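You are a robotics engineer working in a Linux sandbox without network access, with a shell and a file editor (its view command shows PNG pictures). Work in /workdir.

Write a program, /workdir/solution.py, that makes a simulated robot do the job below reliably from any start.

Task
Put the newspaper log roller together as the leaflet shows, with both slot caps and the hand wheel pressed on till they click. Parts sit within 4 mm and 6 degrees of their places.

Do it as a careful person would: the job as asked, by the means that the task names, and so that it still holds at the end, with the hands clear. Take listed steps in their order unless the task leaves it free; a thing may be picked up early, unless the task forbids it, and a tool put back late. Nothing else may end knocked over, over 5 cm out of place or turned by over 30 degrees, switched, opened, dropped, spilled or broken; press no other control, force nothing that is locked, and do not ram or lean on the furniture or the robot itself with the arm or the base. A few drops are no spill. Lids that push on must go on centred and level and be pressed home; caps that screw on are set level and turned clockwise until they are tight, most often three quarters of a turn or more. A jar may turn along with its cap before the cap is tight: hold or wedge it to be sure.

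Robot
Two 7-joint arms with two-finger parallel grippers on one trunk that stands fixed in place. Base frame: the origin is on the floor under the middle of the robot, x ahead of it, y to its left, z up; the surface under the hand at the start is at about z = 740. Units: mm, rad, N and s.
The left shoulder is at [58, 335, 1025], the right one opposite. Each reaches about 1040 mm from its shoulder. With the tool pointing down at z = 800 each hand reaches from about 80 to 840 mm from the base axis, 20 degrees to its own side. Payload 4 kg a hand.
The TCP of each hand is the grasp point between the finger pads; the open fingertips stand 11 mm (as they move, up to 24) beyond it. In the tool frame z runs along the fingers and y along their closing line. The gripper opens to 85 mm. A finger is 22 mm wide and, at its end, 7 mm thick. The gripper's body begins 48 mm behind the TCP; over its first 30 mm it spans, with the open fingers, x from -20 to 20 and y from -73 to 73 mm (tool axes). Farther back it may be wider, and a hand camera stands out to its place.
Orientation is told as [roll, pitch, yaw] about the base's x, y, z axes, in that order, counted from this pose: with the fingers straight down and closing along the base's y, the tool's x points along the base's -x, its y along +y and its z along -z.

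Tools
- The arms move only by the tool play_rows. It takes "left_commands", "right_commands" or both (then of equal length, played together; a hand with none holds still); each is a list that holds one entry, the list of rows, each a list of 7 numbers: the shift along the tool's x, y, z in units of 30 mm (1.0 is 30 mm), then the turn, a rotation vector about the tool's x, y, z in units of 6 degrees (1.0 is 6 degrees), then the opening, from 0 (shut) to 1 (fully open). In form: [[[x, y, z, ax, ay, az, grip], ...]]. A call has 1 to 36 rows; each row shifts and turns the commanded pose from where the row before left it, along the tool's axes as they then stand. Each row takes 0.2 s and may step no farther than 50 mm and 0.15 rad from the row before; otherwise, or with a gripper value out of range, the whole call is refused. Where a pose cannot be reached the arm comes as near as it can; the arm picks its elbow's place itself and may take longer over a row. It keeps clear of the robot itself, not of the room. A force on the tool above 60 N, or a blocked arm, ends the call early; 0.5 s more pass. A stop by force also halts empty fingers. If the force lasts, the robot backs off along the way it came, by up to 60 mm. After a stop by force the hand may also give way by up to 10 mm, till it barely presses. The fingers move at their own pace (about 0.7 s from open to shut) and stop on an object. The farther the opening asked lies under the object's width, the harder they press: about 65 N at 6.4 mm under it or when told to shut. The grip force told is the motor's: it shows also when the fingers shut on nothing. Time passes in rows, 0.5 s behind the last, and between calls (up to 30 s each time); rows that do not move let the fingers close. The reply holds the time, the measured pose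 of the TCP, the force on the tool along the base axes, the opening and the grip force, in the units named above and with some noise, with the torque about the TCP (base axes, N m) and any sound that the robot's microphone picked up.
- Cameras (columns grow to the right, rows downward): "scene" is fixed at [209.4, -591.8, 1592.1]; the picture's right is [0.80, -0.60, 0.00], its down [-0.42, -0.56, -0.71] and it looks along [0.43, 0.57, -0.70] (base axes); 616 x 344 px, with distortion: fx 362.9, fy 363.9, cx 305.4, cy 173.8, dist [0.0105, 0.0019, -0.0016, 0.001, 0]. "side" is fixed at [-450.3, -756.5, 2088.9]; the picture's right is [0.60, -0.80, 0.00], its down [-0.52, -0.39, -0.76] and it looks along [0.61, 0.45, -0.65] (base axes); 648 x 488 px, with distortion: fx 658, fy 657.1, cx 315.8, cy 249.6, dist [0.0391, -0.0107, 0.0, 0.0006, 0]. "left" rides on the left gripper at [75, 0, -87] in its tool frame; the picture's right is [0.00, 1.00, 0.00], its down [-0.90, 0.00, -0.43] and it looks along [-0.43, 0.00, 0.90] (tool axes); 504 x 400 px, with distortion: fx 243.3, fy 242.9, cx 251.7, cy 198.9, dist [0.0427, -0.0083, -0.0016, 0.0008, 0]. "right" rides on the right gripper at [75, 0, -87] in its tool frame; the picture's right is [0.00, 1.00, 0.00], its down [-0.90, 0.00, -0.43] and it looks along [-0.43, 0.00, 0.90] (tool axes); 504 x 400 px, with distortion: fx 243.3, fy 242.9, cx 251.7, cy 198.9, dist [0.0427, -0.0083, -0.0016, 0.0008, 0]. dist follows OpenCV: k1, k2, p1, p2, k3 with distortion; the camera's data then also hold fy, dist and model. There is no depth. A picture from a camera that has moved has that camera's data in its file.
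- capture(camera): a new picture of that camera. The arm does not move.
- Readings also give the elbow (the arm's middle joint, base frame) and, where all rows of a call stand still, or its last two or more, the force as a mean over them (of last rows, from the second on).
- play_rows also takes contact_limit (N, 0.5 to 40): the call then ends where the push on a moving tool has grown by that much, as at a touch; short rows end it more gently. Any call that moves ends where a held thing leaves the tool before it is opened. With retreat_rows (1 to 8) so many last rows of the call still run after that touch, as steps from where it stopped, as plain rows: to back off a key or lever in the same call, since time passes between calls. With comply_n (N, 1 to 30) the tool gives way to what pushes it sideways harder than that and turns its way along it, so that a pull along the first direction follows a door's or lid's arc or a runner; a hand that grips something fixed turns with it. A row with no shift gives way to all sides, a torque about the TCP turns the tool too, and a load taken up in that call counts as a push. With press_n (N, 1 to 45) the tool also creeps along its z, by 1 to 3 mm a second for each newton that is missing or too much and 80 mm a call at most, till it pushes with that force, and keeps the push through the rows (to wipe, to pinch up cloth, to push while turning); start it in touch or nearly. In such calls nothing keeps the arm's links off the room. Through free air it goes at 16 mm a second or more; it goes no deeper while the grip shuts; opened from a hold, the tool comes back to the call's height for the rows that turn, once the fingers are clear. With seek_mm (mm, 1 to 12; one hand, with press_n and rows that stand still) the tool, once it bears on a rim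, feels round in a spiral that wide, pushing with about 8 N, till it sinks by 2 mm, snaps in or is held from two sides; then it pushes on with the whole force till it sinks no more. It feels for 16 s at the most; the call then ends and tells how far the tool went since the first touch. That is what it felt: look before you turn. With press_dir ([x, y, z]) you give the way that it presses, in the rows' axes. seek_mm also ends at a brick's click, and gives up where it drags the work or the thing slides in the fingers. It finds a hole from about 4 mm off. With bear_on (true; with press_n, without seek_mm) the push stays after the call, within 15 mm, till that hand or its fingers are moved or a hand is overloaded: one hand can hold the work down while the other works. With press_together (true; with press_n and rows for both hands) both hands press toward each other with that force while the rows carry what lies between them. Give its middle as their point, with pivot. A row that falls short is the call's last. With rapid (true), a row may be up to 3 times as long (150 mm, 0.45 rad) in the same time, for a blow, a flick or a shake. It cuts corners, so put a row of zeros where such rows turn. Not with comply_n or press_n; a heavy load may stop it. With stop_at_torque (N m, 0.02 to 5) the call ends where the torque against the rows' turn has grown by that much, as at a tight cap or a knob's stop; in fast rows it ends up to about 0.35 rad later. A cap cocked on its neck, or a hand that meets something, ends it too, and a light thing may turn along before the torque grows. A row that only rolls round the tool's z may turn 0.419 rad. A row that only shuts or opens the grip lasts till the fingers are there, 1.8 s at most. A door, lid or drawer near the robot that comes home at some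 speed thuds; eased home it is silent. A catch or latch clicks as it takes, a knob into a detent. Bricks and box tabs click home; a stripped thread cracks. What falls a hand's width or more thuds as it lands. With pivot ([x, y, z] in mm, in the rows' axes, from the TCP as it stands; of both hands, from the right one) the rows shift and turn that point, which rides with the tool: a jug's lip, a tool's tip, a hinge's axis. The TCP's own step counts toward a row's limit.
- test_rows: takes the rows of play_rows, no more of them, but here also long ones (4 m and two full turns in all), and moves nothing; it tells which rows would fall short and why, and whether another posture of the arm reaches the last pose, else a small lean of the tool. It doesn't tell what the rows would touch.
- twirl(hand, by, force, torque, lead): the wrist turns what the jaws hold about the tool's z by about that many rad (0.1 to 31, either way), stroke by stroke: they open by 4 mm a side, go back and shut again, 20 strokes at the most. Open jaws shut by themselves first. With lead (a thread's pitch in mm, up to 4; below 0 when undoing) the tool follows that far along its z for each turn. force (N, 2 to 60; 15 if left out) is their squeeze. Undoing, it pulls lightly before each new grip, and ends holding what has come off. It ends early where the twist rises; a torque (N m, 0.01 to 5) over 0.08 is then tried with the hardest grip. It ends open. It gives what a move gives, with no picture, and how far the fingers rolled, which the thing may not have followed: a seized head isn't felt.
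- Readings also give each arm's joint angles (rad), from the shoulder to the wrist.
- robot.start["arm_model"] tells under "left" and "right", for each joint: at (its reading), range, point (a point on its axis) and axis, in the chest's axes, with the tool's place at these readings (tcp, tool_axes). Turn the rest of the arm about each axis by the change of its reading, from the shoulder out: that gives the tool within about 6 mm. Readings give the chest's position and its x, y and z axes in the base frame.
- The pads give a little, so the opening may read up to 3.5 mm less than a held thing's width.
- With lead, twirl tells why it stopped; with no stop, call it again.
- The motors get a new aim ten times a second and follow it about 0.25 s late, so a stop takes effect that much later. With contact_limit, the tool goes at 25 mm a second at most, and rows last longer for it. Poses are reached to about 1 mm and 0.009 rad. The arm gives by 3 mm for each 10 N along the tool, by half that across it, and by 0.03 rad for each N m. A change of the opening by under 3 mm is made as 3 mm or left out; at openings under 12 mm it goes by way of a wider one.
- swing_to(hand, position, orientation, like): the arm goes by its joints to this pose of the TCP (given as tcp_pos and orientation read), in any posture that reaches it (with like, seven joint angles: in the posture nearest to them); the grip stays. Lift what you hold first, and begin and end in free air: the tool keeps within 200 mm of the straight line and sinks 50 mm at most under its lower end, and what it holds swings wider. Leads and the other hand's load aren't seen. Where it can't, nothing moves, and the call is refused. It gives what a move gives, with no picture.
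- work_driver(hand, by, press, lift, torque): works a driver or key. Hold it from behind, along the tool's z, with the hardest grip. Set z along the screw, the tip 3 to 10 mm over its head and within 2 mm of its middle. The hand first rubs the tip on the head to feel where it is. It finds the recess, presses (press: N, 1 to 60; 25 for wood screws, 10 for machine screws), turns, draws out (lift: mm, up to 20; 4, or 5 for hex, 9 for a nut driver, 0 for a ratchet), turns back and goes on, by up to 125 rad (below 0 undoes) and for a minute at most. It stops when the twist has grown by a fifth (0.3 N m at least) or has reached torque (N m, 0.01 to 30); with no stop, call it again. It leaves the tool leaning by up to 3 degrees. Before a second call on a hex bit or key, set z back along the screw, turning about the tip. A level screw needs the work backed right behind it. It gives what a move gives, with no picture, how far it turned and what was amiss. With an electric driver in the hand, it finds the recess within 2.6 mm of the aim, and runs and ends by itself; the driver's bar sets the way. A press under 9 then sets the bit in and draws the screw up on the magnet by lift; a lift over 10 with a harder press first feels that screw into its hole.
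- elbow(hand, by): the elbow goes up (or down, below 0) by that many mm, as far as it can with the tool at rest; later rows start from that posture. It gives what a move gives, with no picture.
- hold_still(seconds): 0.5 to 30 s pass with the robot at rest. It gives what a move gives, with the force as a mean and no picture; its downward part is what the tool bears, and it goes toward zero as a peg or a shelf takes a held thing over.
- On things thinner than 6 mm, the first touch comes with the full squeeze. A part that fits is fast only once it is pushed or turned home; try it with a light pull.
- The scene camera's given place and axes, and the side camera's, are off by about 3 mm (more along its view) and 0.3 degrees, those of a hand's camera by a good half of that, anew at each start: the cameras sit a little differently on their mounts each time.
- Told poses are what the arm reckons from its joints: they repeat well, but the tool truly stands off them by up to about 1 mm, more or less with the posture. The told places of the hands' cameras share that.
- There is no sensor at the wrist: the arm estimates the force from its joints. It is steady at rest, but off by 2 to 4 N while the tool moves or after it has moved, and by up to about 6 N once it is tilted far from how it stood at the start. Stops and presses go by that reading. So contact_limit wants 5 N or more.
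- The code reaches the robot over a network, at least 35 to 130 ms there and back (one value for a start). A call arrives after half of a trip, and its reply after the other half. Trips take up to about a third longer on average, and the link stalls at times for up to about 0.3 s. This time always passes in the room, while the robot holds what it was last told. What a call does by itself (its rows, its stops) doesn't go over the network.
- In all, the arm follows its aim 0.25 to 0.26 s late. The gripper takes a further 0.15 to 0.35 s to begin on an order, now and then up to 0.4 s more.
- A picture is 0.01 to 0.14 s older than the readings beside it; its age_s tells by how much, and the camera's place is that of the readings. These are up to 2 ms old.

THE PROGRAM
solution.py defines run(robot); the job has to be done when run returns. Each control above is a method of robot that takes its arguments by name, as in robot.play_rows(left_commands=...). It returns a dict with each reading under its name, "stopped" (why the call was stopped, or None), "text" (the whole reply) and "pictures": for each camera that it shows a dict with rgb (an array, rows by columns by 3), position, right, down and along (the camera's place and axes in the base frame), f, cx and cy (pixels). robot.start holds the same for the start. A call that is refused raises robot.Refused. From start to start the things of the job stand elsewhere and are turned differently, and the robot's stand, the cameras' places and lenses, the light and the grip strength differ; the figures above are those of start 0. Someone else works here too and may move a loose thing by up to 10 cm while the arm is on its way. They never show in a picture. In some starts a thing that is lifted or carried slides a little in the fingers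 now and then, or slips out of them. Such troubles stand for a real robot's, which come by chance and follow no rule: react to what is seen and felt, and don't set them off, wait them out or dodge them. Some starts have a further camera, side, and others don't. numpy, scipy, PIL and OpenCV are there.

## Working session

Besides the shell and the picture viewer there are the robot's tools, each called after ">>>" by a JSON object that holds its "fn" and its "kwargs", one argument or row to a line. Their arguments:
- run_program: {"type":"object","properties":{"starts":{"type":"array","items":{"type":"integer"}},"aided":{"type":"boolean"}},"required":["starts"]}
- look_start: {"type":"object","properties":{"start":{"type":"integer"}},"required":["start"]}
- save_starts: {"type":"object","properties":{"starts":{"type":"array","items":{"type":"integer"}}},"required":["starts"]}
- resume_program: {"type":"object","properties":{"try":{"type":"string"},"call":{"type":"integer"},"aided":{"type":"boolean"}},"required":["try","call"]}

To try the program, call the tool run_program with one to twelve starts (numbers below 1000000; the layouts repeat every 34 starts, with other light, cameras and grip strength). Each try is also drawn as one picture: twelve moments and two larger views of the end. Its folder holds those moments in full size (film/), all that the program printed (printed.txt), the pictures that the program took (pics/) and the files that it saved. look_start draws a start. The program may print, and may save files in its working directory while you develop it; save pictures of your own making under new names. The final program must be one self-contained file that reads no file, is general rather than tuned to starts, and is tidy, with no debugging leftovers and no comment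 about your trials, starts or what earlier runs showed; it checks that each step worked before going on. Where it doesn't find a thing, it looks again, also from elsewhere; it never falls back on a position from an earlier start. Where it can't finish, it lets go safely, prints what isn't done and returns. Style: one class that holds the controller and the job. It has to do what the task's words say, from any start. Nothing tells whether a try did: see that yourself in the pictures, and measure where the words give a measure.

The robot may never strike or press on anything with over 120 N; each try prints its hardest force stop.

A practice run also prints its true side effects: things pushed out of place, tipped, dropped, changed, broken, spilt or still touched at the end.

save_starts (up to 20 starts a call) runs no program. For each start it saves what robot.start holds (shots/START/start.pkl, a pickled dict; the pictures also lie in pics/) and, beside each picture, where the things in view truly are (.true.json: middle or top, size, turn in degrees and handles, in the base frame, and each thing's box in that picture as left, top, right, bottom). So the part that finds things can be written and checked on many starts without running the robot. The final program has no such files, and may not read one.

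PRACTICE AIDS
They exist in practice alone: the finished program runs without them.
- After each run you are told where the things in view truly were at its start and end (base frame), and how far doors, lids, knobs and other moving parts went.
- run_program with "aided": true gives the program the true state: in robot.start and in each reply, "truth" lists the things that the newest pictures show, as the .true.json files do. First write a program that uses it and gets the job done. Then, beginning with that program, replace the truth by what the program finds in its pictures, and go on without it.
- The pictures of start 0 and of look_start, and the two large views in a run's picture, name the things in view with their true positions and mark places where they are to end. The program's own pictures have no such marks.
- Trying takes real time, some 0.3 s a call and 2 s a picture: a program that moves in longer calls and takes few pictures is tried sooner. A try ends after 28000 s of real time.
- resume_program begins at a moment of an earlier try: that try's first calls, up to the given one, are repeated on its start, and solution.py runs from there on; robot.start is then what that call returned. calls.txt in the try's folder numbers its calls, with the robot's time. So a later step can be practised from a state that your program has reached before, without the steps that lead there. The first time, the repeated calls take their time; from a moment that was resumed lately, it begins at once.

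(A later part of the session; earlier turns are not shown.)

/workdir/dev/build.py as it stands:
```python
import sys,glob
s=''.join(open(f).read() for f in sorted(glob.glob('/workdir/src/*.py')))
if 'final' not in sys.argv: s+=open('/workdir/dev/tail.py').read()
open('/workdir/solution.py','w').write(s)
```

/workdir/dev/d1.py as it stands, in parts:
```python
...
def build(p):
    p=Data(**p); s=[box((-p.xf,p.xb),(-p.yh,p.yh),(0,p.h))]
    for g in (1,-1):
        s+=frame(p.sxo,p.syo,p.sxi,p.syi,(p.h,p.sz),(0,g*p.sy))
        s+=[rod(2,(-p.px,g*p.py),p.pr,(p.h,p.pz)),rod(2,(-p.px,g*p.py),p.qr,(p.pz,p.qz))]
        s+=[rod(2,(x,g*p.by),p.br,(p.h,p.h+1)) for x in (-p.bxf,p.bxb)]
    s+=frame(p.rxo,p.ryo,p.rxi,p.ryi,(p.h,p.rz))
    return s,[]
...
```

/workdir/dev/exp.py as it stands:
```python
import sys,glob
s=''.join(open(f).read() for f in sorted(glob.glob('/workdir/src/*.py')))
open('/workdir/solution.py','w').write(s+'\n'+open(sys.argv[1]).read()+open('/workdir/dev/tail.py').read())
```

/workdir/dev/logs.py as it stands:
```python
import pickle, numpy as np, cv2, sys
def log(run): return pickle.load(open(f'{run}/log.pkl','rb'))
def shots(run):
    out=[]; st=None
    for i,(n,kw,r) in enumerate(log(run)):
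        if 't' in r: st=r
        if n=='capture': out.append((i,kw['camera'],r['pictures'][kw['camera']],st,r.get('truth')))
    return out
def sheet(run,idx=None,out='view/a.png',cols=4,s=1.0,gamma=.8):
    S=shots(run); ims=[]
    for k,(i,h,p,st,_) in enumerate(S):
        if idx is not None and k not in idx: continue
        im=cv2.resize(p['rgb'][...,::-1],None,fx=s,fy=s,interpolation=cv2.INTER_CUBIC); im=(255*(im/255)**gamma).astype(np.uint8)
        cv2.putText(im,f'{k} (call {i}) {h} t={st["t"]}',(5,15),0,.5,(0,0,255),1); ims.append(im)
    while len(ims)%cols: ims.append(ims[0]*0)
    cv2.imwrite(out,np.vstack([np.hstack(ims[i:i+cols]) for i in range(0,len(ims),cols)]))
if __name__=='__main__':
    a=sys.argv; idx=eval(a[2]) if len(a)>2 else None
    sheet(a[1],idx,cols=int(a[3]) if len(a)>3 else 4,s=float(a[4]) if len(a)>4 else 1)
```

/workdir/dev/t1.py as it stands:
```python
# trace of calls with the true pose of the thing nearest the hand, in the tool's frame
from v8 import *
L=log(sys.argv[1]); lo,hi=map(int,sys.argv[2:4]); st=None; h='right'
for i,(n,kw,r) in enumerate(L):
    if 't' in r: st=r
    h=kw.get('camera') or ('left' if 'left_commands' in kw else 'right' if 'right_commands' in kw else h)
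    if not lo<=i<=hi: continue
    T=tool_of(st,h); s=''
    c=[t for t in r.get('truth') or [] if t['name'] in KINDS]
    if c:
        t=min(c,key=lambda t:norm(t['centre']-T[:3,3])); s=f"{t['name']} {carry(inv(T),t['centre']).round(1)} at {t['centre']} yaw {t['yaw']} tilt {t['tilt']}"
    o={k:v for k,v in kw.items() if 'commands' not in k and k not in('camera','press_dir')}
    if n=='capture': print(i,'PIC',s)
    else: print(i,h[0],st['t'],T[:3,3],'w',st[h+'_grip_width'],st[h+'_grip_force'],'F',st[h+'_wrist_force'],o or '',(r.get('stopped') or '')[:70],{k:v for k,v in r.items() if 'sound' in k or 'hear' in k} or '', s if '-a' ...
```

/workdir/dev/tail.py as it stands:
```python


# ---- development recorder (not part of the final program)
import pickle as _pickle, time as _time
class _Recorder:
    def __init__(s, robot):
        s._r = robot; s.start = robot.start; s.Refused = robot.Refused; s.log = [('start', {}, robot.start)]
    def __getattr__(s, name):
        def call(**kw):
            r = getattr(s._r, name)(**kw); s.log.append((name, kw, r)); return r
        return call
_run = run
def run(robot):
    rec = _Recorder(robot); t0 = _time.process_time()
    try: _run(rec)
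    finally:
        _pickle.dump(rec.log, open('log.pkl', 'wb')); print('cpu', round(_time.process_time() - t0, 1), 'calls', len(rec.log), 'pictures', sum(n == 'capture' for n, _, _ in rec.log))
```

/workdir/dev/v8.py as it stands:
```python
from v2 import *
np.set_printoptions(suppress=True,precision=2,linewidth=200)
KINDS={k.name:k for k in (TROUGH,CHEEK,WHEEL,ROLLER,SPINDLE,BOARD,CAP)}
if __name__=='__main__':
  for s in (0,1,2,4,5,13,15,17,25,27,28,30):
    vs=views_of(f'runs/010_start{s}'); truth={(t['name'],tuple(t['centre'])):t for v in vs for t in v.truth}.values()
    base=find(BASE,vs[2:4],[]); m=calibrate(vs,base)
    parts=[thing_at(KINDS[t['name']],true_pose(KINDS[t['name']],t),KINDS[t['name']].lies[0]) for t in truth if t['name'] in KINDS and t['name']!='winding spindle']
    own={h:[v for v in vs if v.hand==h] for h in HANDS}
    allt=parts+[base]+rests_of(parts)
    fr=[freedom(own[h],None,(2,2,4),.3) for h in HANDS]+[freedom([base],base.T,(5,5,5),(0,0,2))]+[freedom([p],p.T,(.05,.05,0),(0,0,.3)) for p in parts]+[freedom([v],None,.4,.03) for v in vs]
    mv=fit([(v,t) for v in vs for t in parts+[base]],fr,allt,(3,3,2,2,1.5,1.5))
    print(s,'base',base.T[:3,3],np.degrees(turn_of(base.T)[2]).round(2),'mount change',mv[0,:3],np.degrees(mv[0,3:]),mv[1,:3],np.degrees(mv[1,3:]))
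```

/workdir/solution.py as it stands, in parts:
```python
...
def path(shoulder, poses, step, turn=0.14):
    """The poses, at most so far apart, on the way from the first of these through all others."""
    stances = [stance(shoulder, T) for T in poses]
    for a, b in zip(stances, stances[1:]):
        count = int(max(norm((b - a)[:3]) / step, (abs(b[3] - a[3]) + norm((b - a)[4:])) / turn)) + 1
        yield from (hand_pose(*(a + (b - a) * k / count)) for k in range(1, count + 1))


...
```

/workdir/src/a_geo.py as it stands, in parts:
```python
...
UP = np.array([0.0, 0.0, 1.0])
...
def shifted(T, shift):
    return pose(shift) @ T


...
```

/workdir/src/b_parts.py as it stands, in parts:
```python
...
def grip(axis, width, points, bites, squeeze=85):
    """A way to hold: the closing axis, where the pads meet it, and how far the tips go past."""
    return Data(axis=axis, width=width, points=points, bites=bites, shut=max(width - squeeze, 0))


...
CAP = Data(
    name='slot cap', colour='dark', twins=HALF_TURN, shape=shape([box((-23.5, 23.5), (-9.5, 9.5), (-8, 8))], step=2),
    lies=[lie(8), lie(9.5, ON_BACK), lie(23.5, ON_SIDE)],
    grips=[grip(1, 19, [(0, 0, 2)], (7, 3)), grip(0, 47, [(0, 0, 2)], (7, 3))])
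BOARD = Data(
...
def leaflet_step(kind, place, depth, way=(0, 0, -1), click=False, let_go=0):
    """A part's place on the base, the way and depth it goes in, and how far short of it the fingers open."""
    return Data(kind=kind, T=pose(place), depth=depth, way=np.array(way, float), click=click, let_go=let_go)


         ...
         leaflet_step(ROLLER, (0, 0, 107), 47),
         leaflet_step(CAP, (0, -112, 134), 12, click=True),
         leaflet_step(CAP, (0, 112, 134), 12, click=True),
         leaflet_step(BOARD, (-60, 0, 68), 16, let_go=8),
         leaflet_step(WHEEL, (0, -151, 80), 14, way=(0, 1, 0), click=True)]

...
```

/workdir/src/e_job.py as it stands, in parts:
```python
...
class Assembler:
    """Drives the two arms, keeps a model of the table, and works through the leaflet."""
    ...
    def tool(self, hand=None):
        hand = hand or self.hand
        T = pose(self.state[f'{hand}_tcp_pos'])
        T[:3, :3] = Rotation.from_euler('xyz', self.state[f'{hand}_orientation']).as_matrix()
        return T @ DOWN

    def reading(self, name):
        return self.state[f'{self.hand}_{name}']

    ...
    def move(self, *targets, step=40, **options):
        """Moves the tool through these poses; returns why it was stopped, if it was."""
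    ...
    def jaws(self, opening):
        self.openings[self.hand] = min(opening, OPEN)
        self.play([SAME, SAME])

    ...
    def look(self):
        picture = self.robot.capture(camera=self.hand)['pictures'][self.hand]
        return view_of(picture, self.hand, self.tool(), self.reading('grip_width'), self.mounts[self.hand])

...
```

View /workdir/runs/013_start30/film.png

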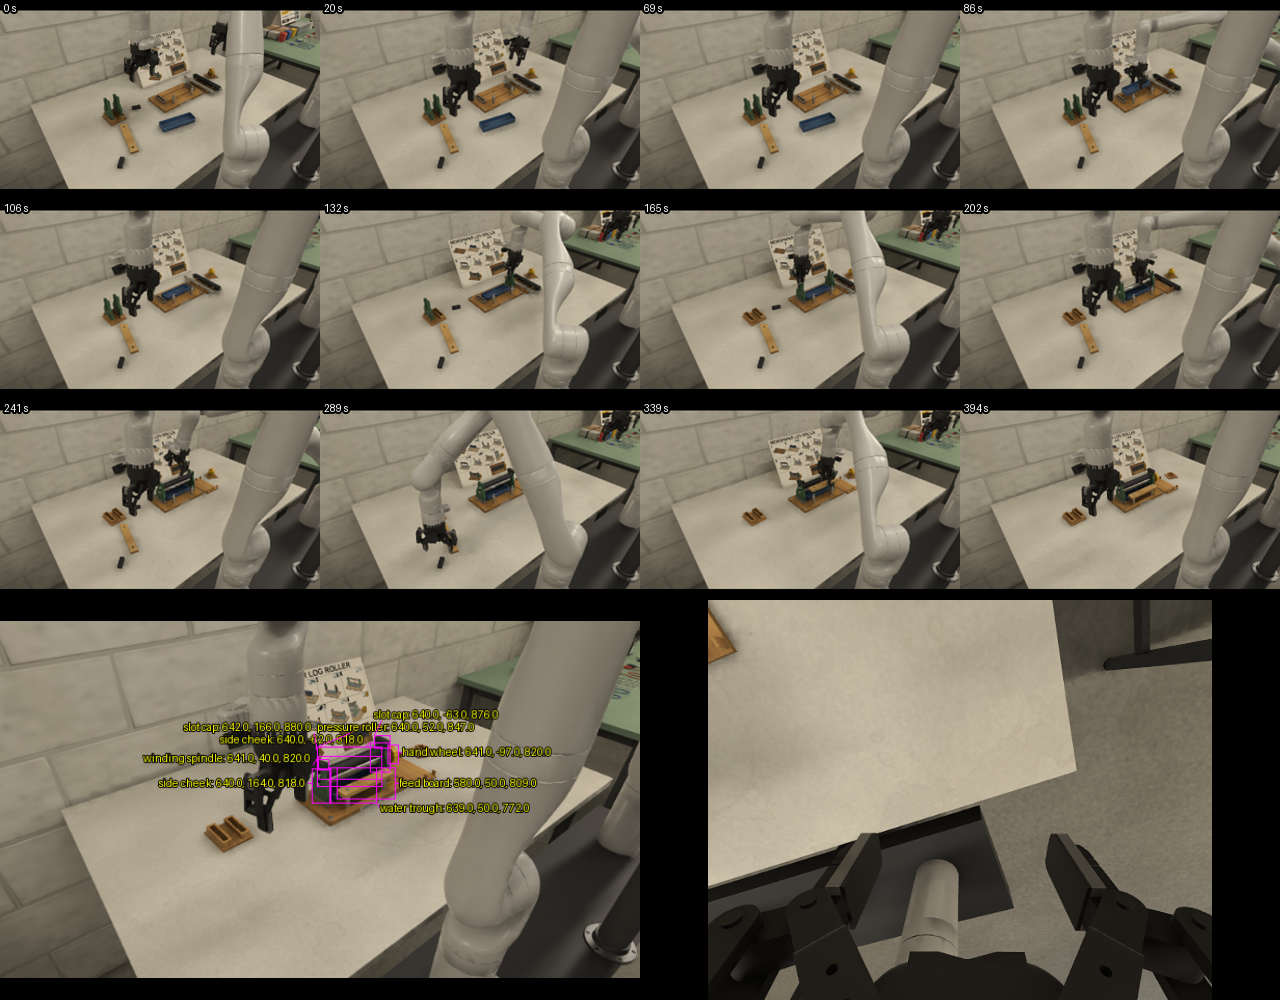

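```bash
cd /workdir && python3 -c "
import cv2
for i in range(7):
    print(i, cv2.imread(f'view/leaf{i}.png').shape)
"; cat runs/013_start30/calls.txt | head -5; ls runs/013_start30/film
```

```text
0 (1000, 1260, 3)
1 (1000, 1260, 3)
2 (1000, 1260, 3)
3 (1000, 1260, 3)
4 (1000, 1260, 3)
5 (1000, 1260, 3)
6 (1000, 1260, 3)
1 2.2 s play_rows
2 4.3 s play_rows
3 7.5 s play_rows
4 11.3 s play_rows
5 11.3 s capture
00_0s.png
01_20s.png
02_69s.png
03_86s.png
04_106s.png
05_132s.png
06_165s.png
07_202s.png
08_241s.png
09_289s.png
10_339s.png
11_394s.png
```

View /workdir/view/leaf3.png

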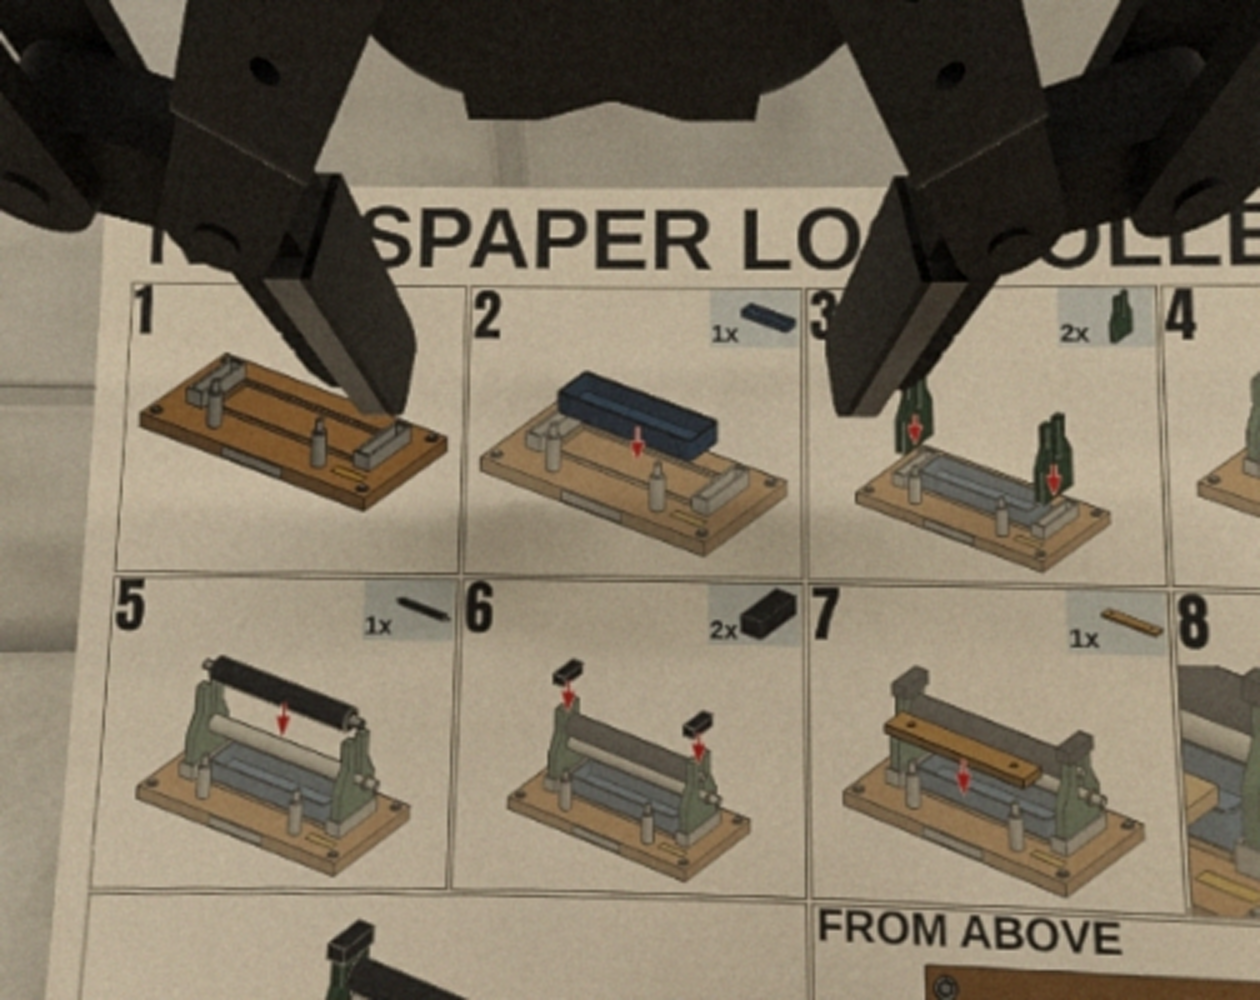

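```bash
cd /workdir && export OMP_NUM_THREADS=1 && cat > dev/p2.py <<'EOF'
from v2 import *
exec(''.join(open(f'src/{n}.py').read() for n in ('d_reach','e_job')))
np.set_printoptions(suppress=True,precision=2,linewidth=200)
BASES={27:(690,100),28:(690,-100)}
for s in (27,28):
    L=log(f'runs/010_start{s}'); truth={(t['name'],tuple(t['centre'])):t for _,_,r in L for t in r.get('truth') or []}.values()
    print(s,[(t['name'],t['centre'],t['yaw']) for t in truth])
EOF
python3 dev/p2.py; python3 dev/p1.py 27 28 5 13; python3 dev/t1.py runs/012_start30 60 112 -a | cut -c1-220 | grep -v PIC | head -50
```

```text
27 [('side cheek', [728.0, 512.0, 808.0], -86.0), ('side cheek', [732.0, 460.0, 808.0], -86.0), ('water trough', [623.0, 334.0, 754.0], -24.0), ('feed board', [512.0, 598.0, 746.0], 27.0), ('winding spindle', [710.0, -124.0, 759.0], -83.0), ('pressure roller', [704.0, -181.0, 764.0], -83.0), ('slot cap', [559.0, 508.0, 748.0], -75.0), ('slot cap', [903.0, 540.0, 748.0], -47.0), ('hand wheel', [578.0, -289.0, 772.0], -25.0), ('wheel rest', [575.0, -295.0, 749.0], -115.0), ('shaft rest', [700.0, -153.0, 752.0], -83.0), ('leaflet', [969.0, 208.0, 873.0], -89.0), ('cheek holder', [730.0, 486.0, 753.0], -86.0)]
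28 [('side cheek', [638.0, 251.0, 808.0], -87.0), ('side cheek', [642.0, 199.0, 808.0], -87.0), ('water trough', [519.0, 80.0, 754.0], 35.0), ('feed board', [497.0, 386.0, 746.0], -13.0), ('winding spindle', [661.0, -322.0, 759.0], -96.0), ('pressure roller', [643.0, -377.0, 764.0], -96.0), ('slot cap', [529.0, 275.0, 748.0], 132.0), ('slot cap', [913.0, 128.0, 748.0], 149.0), ('hand wheel', [730.0, -470.0, 772.0], 26.0), ('cheek holder', [640.0, 225.0, 753.0], -87.0), ('shaft rest', [646.0, -349.0, 752.0], -96.0), ('wheel rest', [734.0, -477.0, 749.0], -64.0), ('leaflet', [949.0, -166.0, 873.0], -96.0)]
27 rough l c0.2 w55+26 l6/6 t-25/-72 1s | cheek l c0.4 w12+26 l12/12 t-7/32 1s | cheek l c0.1 w12+26 l6/6 t-11/12 0s | indle r c2.6 w22+26 l0/15 t-11/-127 1s | oller r c1.6 w32+26 l12/19 t-7/56 1s | t cap l c1.4 w19+26 l12/12 t-5/32 1s | slot cap NONE | board l c0.5 w36+26 l0/0 t-3/-67 1s | wheel r c0.5 w52+26 l6/6 t64/69 0s
28 rough r c0.2 w55+26 l6/6 t-7/72 1s | cheek r c2.2 w12+26 l24/24 t-46/-14 1s | cheek l c0.4 w12+26 l6/6 t12/28 0s | indle r c1.3 w22+26 l6/6 t-7/-106 1s | oller r c1.0 w32+26 l6/6 t-2/71 1s | t cap r c1.8 w19+26 l12/12 t-11/-12 1s | slot cap NONE | board l c2.0 w36+26 l12/12 t-22/-57 1s | wheel r c0.8 w52+26 l0/0 t-52/-97 0s
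5 rough l c6.3 w55+26 l25/24 t-79/-76 1s | cheek l c0.9 w12+26 l12/12 t-30/35 1s | cheek l c0.0 w12+26 l0/0 t-31/15 0s | indle r c1.9 w22+26 l0/15 t-29/-124 1s | oller r c1.2 w32+26 l6/16 t-26/57 1s | t cap r c0.5 w19+26 l0/0 t1/-23 1s | t cap l c0.7 w19+26 l0/0 t6/15 0s | board l c0.7 w36+26 l0/0 t84/-63 1s | wheel r c0.4 w52+26 l0/0 t66/70 0s
13 rough l c0.9 w55+26 l12/12 t-1/-63 1s | cheek l c2.4 w12+26 l24/24 t5/45 1s | cheek l c0.1 w12+26 l6/6 t9/25 0s | indle r c1.6 w22+26 l6/6 t-20/-110 1s | oller r c1.1 w32+26 l0/15 t-16/61 1s | t cap r c0.2 w19+26 l0/0 t87/-15 1s | t cap l c0.5 w19+26 l0/0 t20/23 0s | board l c4.7 w36+26 l14/12 t-89/-61 2s | wheel r c0.8 w52+26 l0/0 t-77/-101 0s
61 l 112.6 [639.4 -60.4 898.7] w 12.1 40.1 F [-1.5, 0.5, -0.2]    side cheek [-5.4 -0.5 61.5] at [641.0, -60.0, 837.0] yaw -90.0 tilt 0
63 l 113.6 [638.9 -60.7 899.5] w 12.1 40.9 F [-0.7, -0.2, -1.1]    side cheek [-5.1 -0.4 62.3] at [640.0, -60.0, 837.0] yaw -90.0 tilt 1
64 l 116.1 [638.8 -61.5 880.3] w 12.1 41.1 F [-1.6, -0.4, 0.0] {'contact_limit': 8} stopped in row 10 (left hand): the force on the tool changed by as muc  side cheek [-5.2 -0.1 62.1] at [640.0, -61.0, 818.0] yaw -90.0 t
66 l 117.6 [638.9 -59.9 880.2] w 16.3 0.0 F [-1.4, 0.3, -0.1]    side cheek [-4.9  2.8 62. ] at [640.0, -62.0, 818.0] yaw -90.0 tilt 0
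67 l 119.5 [639.  -59.2 904.8] w 16.3 0.0 F [-0.9, 1.6, 0.1]    side cheek [-6.9  4.  86.5] at [640.0, -62.0, 818.0] yaw -90.0 tilt 0
68 l 120.4 [639.1 -58.4 949.8] w 16.3 0.0 F [-1.1, 0.9, -2.0]    side cheek [-10.4   6.1 131.3] at [640.0, -62.0, 818.0] yaw -90.0 tilt 0
69 l 122.2 [639.6 -58.2 949.5] w 85.2 0.1 F [0.5, -0.3, -1.2]    side cheek [-10.9   6.3 131. ] at [640.0, -62.0, 818.0] yaw -90.0 tilt 0
71 l 126.5 [688.  457.1 930.7] w 85.2 0.1 F [-0.9, 0.4, -0.1]    side cheek [ -1.7   0.6 122.7] at [686.0, 456.0, 808.0] yaw -87.0 tilt 0
72 l 128.0 [688.1 456.8 930.9] w 38.1 0.1 F [-1.1, 0.5, -0.1]    side cheek [ -1.9   0.3 122.9] at [686.0, 456.0, 808.0] yaw -87.0 tilt 0
74 l 131.3 [686.5 455.6 862.8] w 38.1 0.1 F [-1.4, 0.6, 1.4] {'contact_limit': 12}   side cheek [-0.3 -0.7 54.8] at [686.0, 456.0, 808.0] yaw -87.0 tilt 0
76 l 132.2 [687.1 456.1 863.3] w 38.1 0.0 F [-2.5, -0.4, 1.0]    side cheek [-1.2  0.3 55.3] at [686.0, 456.0, 808.0] yaw -87.0 tilt 0
77 l 133.8 [687.1 456.2 863.5] w 12.1 41.0 F [-2.6, -0.4, 1.2]    side cheek [-1.2 -0.6 55.5] at [686.0, 457.0, 808.0] yaw -87.0 tilt 0
78 l 134.9 [687.1 456.3 889.2] w 12.1 41.3 F [-0.1, 1.9, -3.6]    side cheek [-1.2 -0.5 55.2] at [686.0, 457.0, 834.0] yaw -87.0 tilt 0
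79 l 137.7 [639.5 162.9 922.5] w 12.1 40.5 F [-0.5, 1.0, -2.3]    side cheek [-0.9  0.1 59.5] at [639.0, 163.0, 863.0] yaw -90.0 tilt 0
81 l 139.1 [641.3 162.6 899.7] w 12.1 40.5 F [-0.7, 0.7, -2.5]    side cheek [-0.7  0.  59.7] at [640.0, 163.0, 840.0] yaw -90.0 tilt 1
83 l 140.0 [642.6 163.  899.6] w 12.1 41.4 F [-0.9, 0.8, -2.6]    side cheek [-0.9 -0.6 59.6] at [641.0, 164.0, 840.0] yaw -90.0 tilt 1
84 l 142.7 [641.8 162.3 877.9] w 12.1 40.4 F [-2.4, 0.5, 1.3] {'contact_limit': 8} stopped in row 10 (left hand): the force on the tool changed by as muc  side cheek [-1.1 -0.5 59.9] at [640.0, 163.0, 818.0] yaw -90.0 ti
86 l 144.0 [641.8 162.3 877.9] w 16.3 0.0 F [-2.1, 0.5, 1.1]    side cheek [-1.1 -0.5 59.9] at [640.0, 163.0, 818.0] yaw -90.0 tilt 0
87 l 145.2 [641.9 163.2 902.7] w 16.3 0.0 F [0.0, 0.6, -0.9]    side cheek [-1.1  1.5 84.7] at [640.0, 162.0, 818.0] yaw -90.0 tilt 0
88 l 146.1 [642.  163.6 947.7] w 16.3 0.1 F [-0.4, 0.2, -2.7]    side cheek [ -0.8   2.1 129.7] at [640.0, 162.0, 818.0] yaw -90.0 tilt 0
89 l 148.1 [642.2 163.9 947.9] w 84.8 0.0 F [-0.3, 0.2, -2.4]    side cheek [ -1.    2.4 129.9] at [640.0, 162.0, 818.0] yaw -90.0 tilt 0
91 l 152.7 [ 329.5  479.8 1061.1] w 84.8 0.1 F [-1.1, -1.4, -0.8]    slot cap [102.7 -31.1 312.9] at [414.0, 545.0, 748.0] yaw 46.0 tilt 0
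92 r 156.5 [ 641.5 -136.1  845.2] w 85.2 0.8 F [2.3, 0.2, 3.2]    side cheek [  0.5 -74.1  27.3] at [640.0, -62.0, 818.0] yaw -90.0 tilt 0
93 r 158.1 [ 640.8 -136.4  844.2] w 48.5 0.1 F [0.9, 0.0, 0.5]    side cheek [  1.1 -74.5  25.9] at [640.0, -62.0, 818.0] yaw -90.0 tilt 0
```

```bash
cd /workdir && cp -r src /tmp/src_v1 && python3 - <<'EOF'
import re
p='src/b_parts.py'; s=open(p).read()
s=s.replace("leaflet_step(CAP, (0, -112, 134), 12, click=True)","leaflet_step(CAP, (0, -112, 136), 10, click=True)")
s=s.replace("leaflet_step(CAP, (0, 112, 134), 12, click=True)","leaflet_step(CAP, (0, 112, 136), 10, click=True)")
s=s.replace("(-60, 0, 68), 16, let_go=8","(-60, 0, 69), 15, let_go=7")
s=s.replace("(0, -151, 80), 14, way","(0, -150, 80), 15, way")
s=s.replace("grips=[grip(1, 19, [(0, 0, 2)], (7, 3)), grip(0, 47, [(0, 0, 2)], (7, 3))])","grips=[grip(1, 19, [(0, 0, 2)], (7, 3, 0, -2)), grip(0, 47, [(0, 0, 2)], (7, 3, 0, -2))])")
open(p,'w').write(s)
p='dev/build.py'
open(p,'w').write('''import sys,glob
s=''.join(open(f).read() for f in sorted(glob.glob('/workdir/src/*.py')))
if 'final' in sys.argv: s=''.join(l for l in s.splitlines(True) if '#dbg' not in l)
else: s+=open('/workdir/dev/tail.py').read()
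open('/workdir/solution.py','w').write(s)
''')
EOF
OMP_NUM_THREADS=1 python3 dev/p1.py 27 28; python3 dev/t1.py runs/013_start30 222 238 -a | cut -c1-250; python3 - <<'EOF'
import sys; sys.path.insert(0,'/workdir/dev')
from logs import *
L=log('/workdir/runs/013_start30')
for i in range(224,234):
    n,kw,r=L[i]
    if 't' in r: print(i,r['right_orientation'],r['right_torque'])
EOF
```

```text
27 rough l c0.2 w55+26 l6/6 t-25/-72 1s | cheek l c0.4 w12+26 l12/12 t-7/32 1s | cheek l c0.1 w12+26 l6/6 t-11/12 0s | indle r c2.6 w22+26 l0/15 t-11/-127 1s | oller r c1.6 w32+26 l12/19 t-7/56 1s | t cap l c1.4 w19+26 l12/12 t-5/32 2s | t cap l c5.9 w19+26 l30/30 t36/15 1s | board l c0.5 w36+26 l0/0 t-3/-67 1s | wheel r c0.5 w52+26 l6/6 t64/69 0s
28 rough r c0.2 w55+26 l6/6 t-7/72 1s | cheek r c2.2 w12+26 l24/24 t-46/-14 1s | cheek l c0.4 w12+26 l6/6 t12/28 0s | indle r c1.3 w22+26 l6/6 t-7/-106 1s | oller r c1.0 w32+26 l6/6 t-2/71 1s | t cap r c1.8 w19+26 l12/12 t-11/-12 2s | t cap l c6.5 w47+26 l30/30 t-21/-76 1s | board l c2.0 w36+26 l12/12 t-22/-57 1s | wheel r c0.8 w52+26 l0/0 t-52/-97 0s
222 r 372.7 [ 639.1 -127.9  833.3] w 52.4 39.9 F [1.4, -1.0, -0.1]    hand wheel [ 5.8 -0.1 12.3] at [639.0, -122.0, 821.0] yaw 1.0 tilt 90
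223 PIC hand wheel [ 5.8 -0.1 12.3] at [639.0, -122.0, 821.0] yaw 1.0 tilt 90
224 r 374.1 [ 638.9 -127.7  834.2] w 52.4 40.6 F [1.1, -0.9, -0.9]    hand wheel [ 5.6  0.1 11.2] at [639.0, -122.0, 823.0] yaw 1.0 tilt 90
225 r 376.3 [ 639.  -105.2  833.4] w 52.4 40.4 F [1.3, -2.7, -3.1] {'contact_limit': 8}   hand wheel [ 6.1  1.  11.4] at [640.0, -99.0, 822.0] yaw 0.0 tilt 90
226 r 377.6 [ 640.4 -103.8  832.9] w 52.4 40.9 F [-0.3, -13.6, -2.0] {'press_n': 15}   hand wheel [ 5.8  0.6 11.9] at [641.0, -98.0, 821.0] yaw -3.0 tilt 90
227 r 379.0 [ 641.3 -102.8  832.8] w 52.4 40.5 F [-3.0, -23.3, 0.3] {'press_n': 25}   hand wheel [ 6.   0.7 11.7] at [642.0, -97.0, 821.0] yaw -9.0 tilt 89
228 r 380.4 [ 642.  -101.4  833.3] w 52.4 40.7 F [-5.6, -33.9, 3.7] {'press_n': 35}  {'heard': 'snap'} hand wheel [ 5.7  0.  12.2] at [642.0, -96.0, 821.0] yaw -8.0 tilt 89
229 r 381.7 [ 642.4 -100.8  833.4] w 52.4 41.1 F [-8.3, -41.9, 3.0] {'press_n': 45}   hand wheel [ 6.3  0.6 11.2] at [643.0, -95.0, 822.0] yaw -8.0 tilt 89
230 r 383.1 [ 640.6 -102.   831.5] w 52.4 40.6 F [-1.7, -13.9, -1.2]    hand wheel [ 6.2  0.4 11.4] at [641.0, -96.0, 820.0] yaw 2.0 tilt 90
231 PIC hand wheel [ 6.2  0.4 11.4] at [641.0, -96.0, 820.0] yaw 2.0 tilt 90
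232 r 385.8 [ 640.4 -102.3  832.1] w 57.1 0.1 F [0.6, -0.2, 0.3]    hand wheel [ 5.6  0.6 12. ] at [641.0, -97.0, 820.0] yaw 1.0 tilt 90
233 r 386.9 [637.3 -92.1 857.3] w 57.1 0.1 F [0.5, 1.2, -1.3]    slot cap [ 29.5   3.  -18. ] at [640.0, -63.0, 876.0] yaw -90.0 tilt 1
234 r 387.9 [633.6 -84.6 902.9] w 57.1 0.0 F [1.2, -1.5, -1.4]    slot cap [19.6  6.6 28.4] at [640.0, -63.0, 876.0] yaw -90.0 tilt 1
235 r 389.4 [633.7 -84.5 903. ] w 85.2 0.0 F [1.4, -1.3, -0.9]    slot cap [19.5  6.5 28.5] at [640.0, -63.0, 876.0] yaw -90.0 tilt 1
236 PIC slot cap [19.5  6.5 28.5] at [640.0, -63.0, 876.0] yaw -90.0 tilt 1
237 r 393.5 [ 328.4 -479.4 1060. ] w 85.2 0.0 F [0.7, 0.5, -0.1]    hand wheel [ 165.5 -464.7  241.3] at [641.0, -97.0, 820.0] yaw 1.0 tilt 90
224 [0.002, 0.007, -1.569] [0.32, 0.21, 0.01]
225 [0.002, 0.005, -1.569] [0.31, 0.17, -0.01]
226 [0.0, -0.004, -1.574] [0.31, 0.06, 0.1]
227 [-0.003, -0.016, -1.581] [0.16, 0.08, 0.12]
228 [-0.005, -0.021, -1.578] [0.22, 0.13, 0.38]
229 [-0.007, -0.04, -1.581] [0.04, 0.1, 0.41]
230 [-0.001, -0.021, -1.581] [-0.38, 0.15, -0.04]
232 [-0.002, -0.023, -1.581] [0.17, 0.09, 0.03]
233 [0.003, 0.022, -1.564] [-0.01, 0.12, -0.02]
```

```bash
cd /workdir && cat > dev/x2.py <<'EOF'
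def run(robot):
    np.set_printoptions(suppress=True,precision=1)
    A=Assembler(robot); A.hand='right'; A.openings['right']=0; H=A.tool(); way=np.array([0,1.,0])
    def tr(tag):
        print(tag,round(A.state['t'],1),A.tool()[:3,3],A.reading('wrist_force'),A.state.get('heard'),(A.state['stopped'] or '')[:200],[(t['name'][-5:],t['centre'],t['yaw'],t['tilt']) for t in A.state['truth'] if t['name'] in('hand wheel','winding spindle','side cheek')])
    tr('start')
    for F in (18,26,33,40):
        A.move(shifted(A.aims['right'],way*35),step=1.2,contact_limit=F); tr(F)
        if A.state.get('heard'): break
    A.move(shifted(H,(0,-1,0)),step=1.2); tr('back')
    A.jaws(58); tr('open')
    A.move(shifted(A.aims['right'],UP*25),step=9); tr('up')
    A.jaws(85); A.move(shifted(A.aims['right'],UP*60)); A.look(); tr('up')
EOF
python3 dev/exp.py dev/x2.py
```

```text
(no output)
```

>>> {"fn": "resume_program", "kwargs": {
  "try": "runs/013_start30",
  "call": 225,
  "aided": true
}}

```text
start 30: the program ran to its end; ended at 409 s after 10 calls; force stops 0; side effects: none; picture: runs/016_start30/film.png
truly, at the start (base frame, mm): side cheek middle [686.0, 456.0, 808.0], turned -87.0 degrees; side cheek middle [689.0, 404.0, 808.0], turned -87.0 degrees; water trough middle [453.0, 204.0, 754.0], turned -103.0 degrees; feed board middle [519.0, 448.0, 746.0], turned 166.0 degrees; winding spindle middle [633.0, -139.0, 759.0], turned -90.0 degrees; pressure roller middle [620.0, -195.0, 764.0], turned -90.0 degrees; slot cap middle [414.0, 545.0, 748.0], turned 46.0 degrees; slot cap middle [686.0, 297.0, 748.0], turned -18.0 degrees; hand wheel middle [679.0, -303.0, 772.0], turned -21.0 degrees; shaft rest middle [620.0, -167.0, 752.0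], turned -90.0 degrees; cheek holder middle [687.0, 430.0, 753.0], turned -87.0 degrees; wheel rest middle [677.0, -309.0, 749.0], turned -111.0 degrees; leaflet middle [918.0, -58.0, 873.0], turned -91.0 degrees
truly, at the end (base frame, mm): side cheek middle [640.0, 163.0, 818.0], turned -90.0 degrees; side cheek middle [640.0, -63.0, 818.0], turned -90.0 degrees; water trough middle [639.0, 50.0, 772.0], turned -90.0 degrees; feed board middle [580.0, 50.0, 809.0], turned 90.0 degrees; winding spindle middle [640.0, 35.0, 820.0], turned -180.0 degrees; pressure roller middle [640.0, 47.0, 847.0], turned 0.0 degrees; slot cap middle [642.0, 164.0, 880.0], turned 90.0 degrees; slot cap middle [640.0, -65.0, 876.0], turned -90.0 degrees; hand wheel middle [641.0, -102.0, 820.0], turned 0.0 degrees; shaft rest middle [620.0, -167.0, 752.0], turned -90.0 degrees; wheel rest middle [677.0, -309.0, 749.0], turned -111.0 degrees; leaflet middle [918.0, -58.0, 873.0], turned -91.0 degrees
818.0], -90.0, 1), ('indle', [641.0, 40.0, 820.0], -180.0, 90), ('wheel', [640.0, -111.0, 823.0], 2.0, 90)]
18 379.2 [ 639.8 -117.5  834.2] [1.0, -2.2, -0.4] None stopped in row 15 (right hand): the force on the tool changed by as much as was asked; the commanded pose now lies on the row's line, as far along as the tool got [('cheek', [640.0, 164.0, 818.0], -90.0, 2), ('cheek', [640.0, -61.0, 818.0], -90.0, 1), ('indle', [641.0, 40.0, 820.0], -180.0, 90), ('wheel', [640.0, -111.0, 823.0], -4.0, 90)]
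26 383.9 [ 639.8 -116.8  834.5] [0.4, -2.5, -0.1] None stopped in row 20 (right hand): the force on the tool changed by as much as was asked; the commanded pose now lies on the row's line, as far along as the tool got [('cheek', [640.0, 164.0, 818.0], -90.0, 2), ('cheek', [640.0, -62.0, 818.0], -90.0, 0), ('indle', [641.0, 40.0, 820.0], -180.0, 90), ('wheel', [640.0, -111.0, 824.0], -13.0, 88)]
33 389.3 [ 640.5 -116.1  835. ] [0.3, -2.8, 0.3] None stopped in row 24 (right hand): the force on the tool changed by as much as was asked; the commanded pose now lies on the row's line, as far along as the tool got [('cheek', [640.0, 164.0, 818.0], -90.0, 2), ('cheek', [640.0, -62.0, 818.0], -90.0, 0), ('indle', [641.0, 40.0, 820.0], -180.0, 90), ('wheel', [641.0, -110.0, 824.0], -33.0, 86)]
40 395.9 [642.8 -98.7 832.3] [-4.1, -25.7, -0.2] snap  [('cheek', [640.0, 165.0, 818.0], -90.0, 3), ('cheek', [642.0, -61.0, 819.0], -90.0, 3), ('indle', [642.0, 41.0, 821.0], -179.0, 90), ('wheel', [643.0, -96.0, 822.0], -3.0, 90)]
back 402.8 [ 640.2 -106.7  833.2] [3.1, 14.1, -7.4] None  [('cheek', [640.0, 162.0, 818.0], -90.0, 0), ('cheek', [640.0, -64.0, 818.0], -90.0, 3), ('indle', [640.0, 34.0, 821.0], -180.0, 90), ('wheel', [641.0, -103.0, 822.0], -3.0, 90)]
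open 405.4 [ 640.4 -106.2  833.5] [0.8, -0.3, -0.4] None  [('cheek', [640.0, 163.0, 818.0], -90.0, 1), ('cheek', [640.0, -63.0, 818.0], -90.0, 2), ('indle', [640.0, 35.0, 820.0], -180.0, 90), ('wheel', [641.0, -102.0, 820.0], 0.0, 90)]
up 406.6 [ 641.  -117.   858.9] [2.2, 0.2, -0.5] None  [('cheek', [640.0, 163.0, 818.0], -90.0, 1), ('cheek', [640.0, -63.0, 818.0], -90.0, 2), ('indle', [640.0, 35.0, 820.0], -180.0, 90), ('wheel', [641.0, -102.0, 820.0], 0.0, 90)]
up 409.1 [ 641.  -117.9  919.6] [0.9, 0.4, -1.5] None  [('cheek', [640.0, 163.0, 818.0], -90.0, 1), ('cheek', [640.0, -63.0, 818.0], -90.0, 2), ('indle', [640.0, 35.0, 820.0], -180.0, 90), ('wheel', [641.0, -102.0, 820.0], 0.0, 90)]
cpu 0.2 calls 11 pictures 1
```

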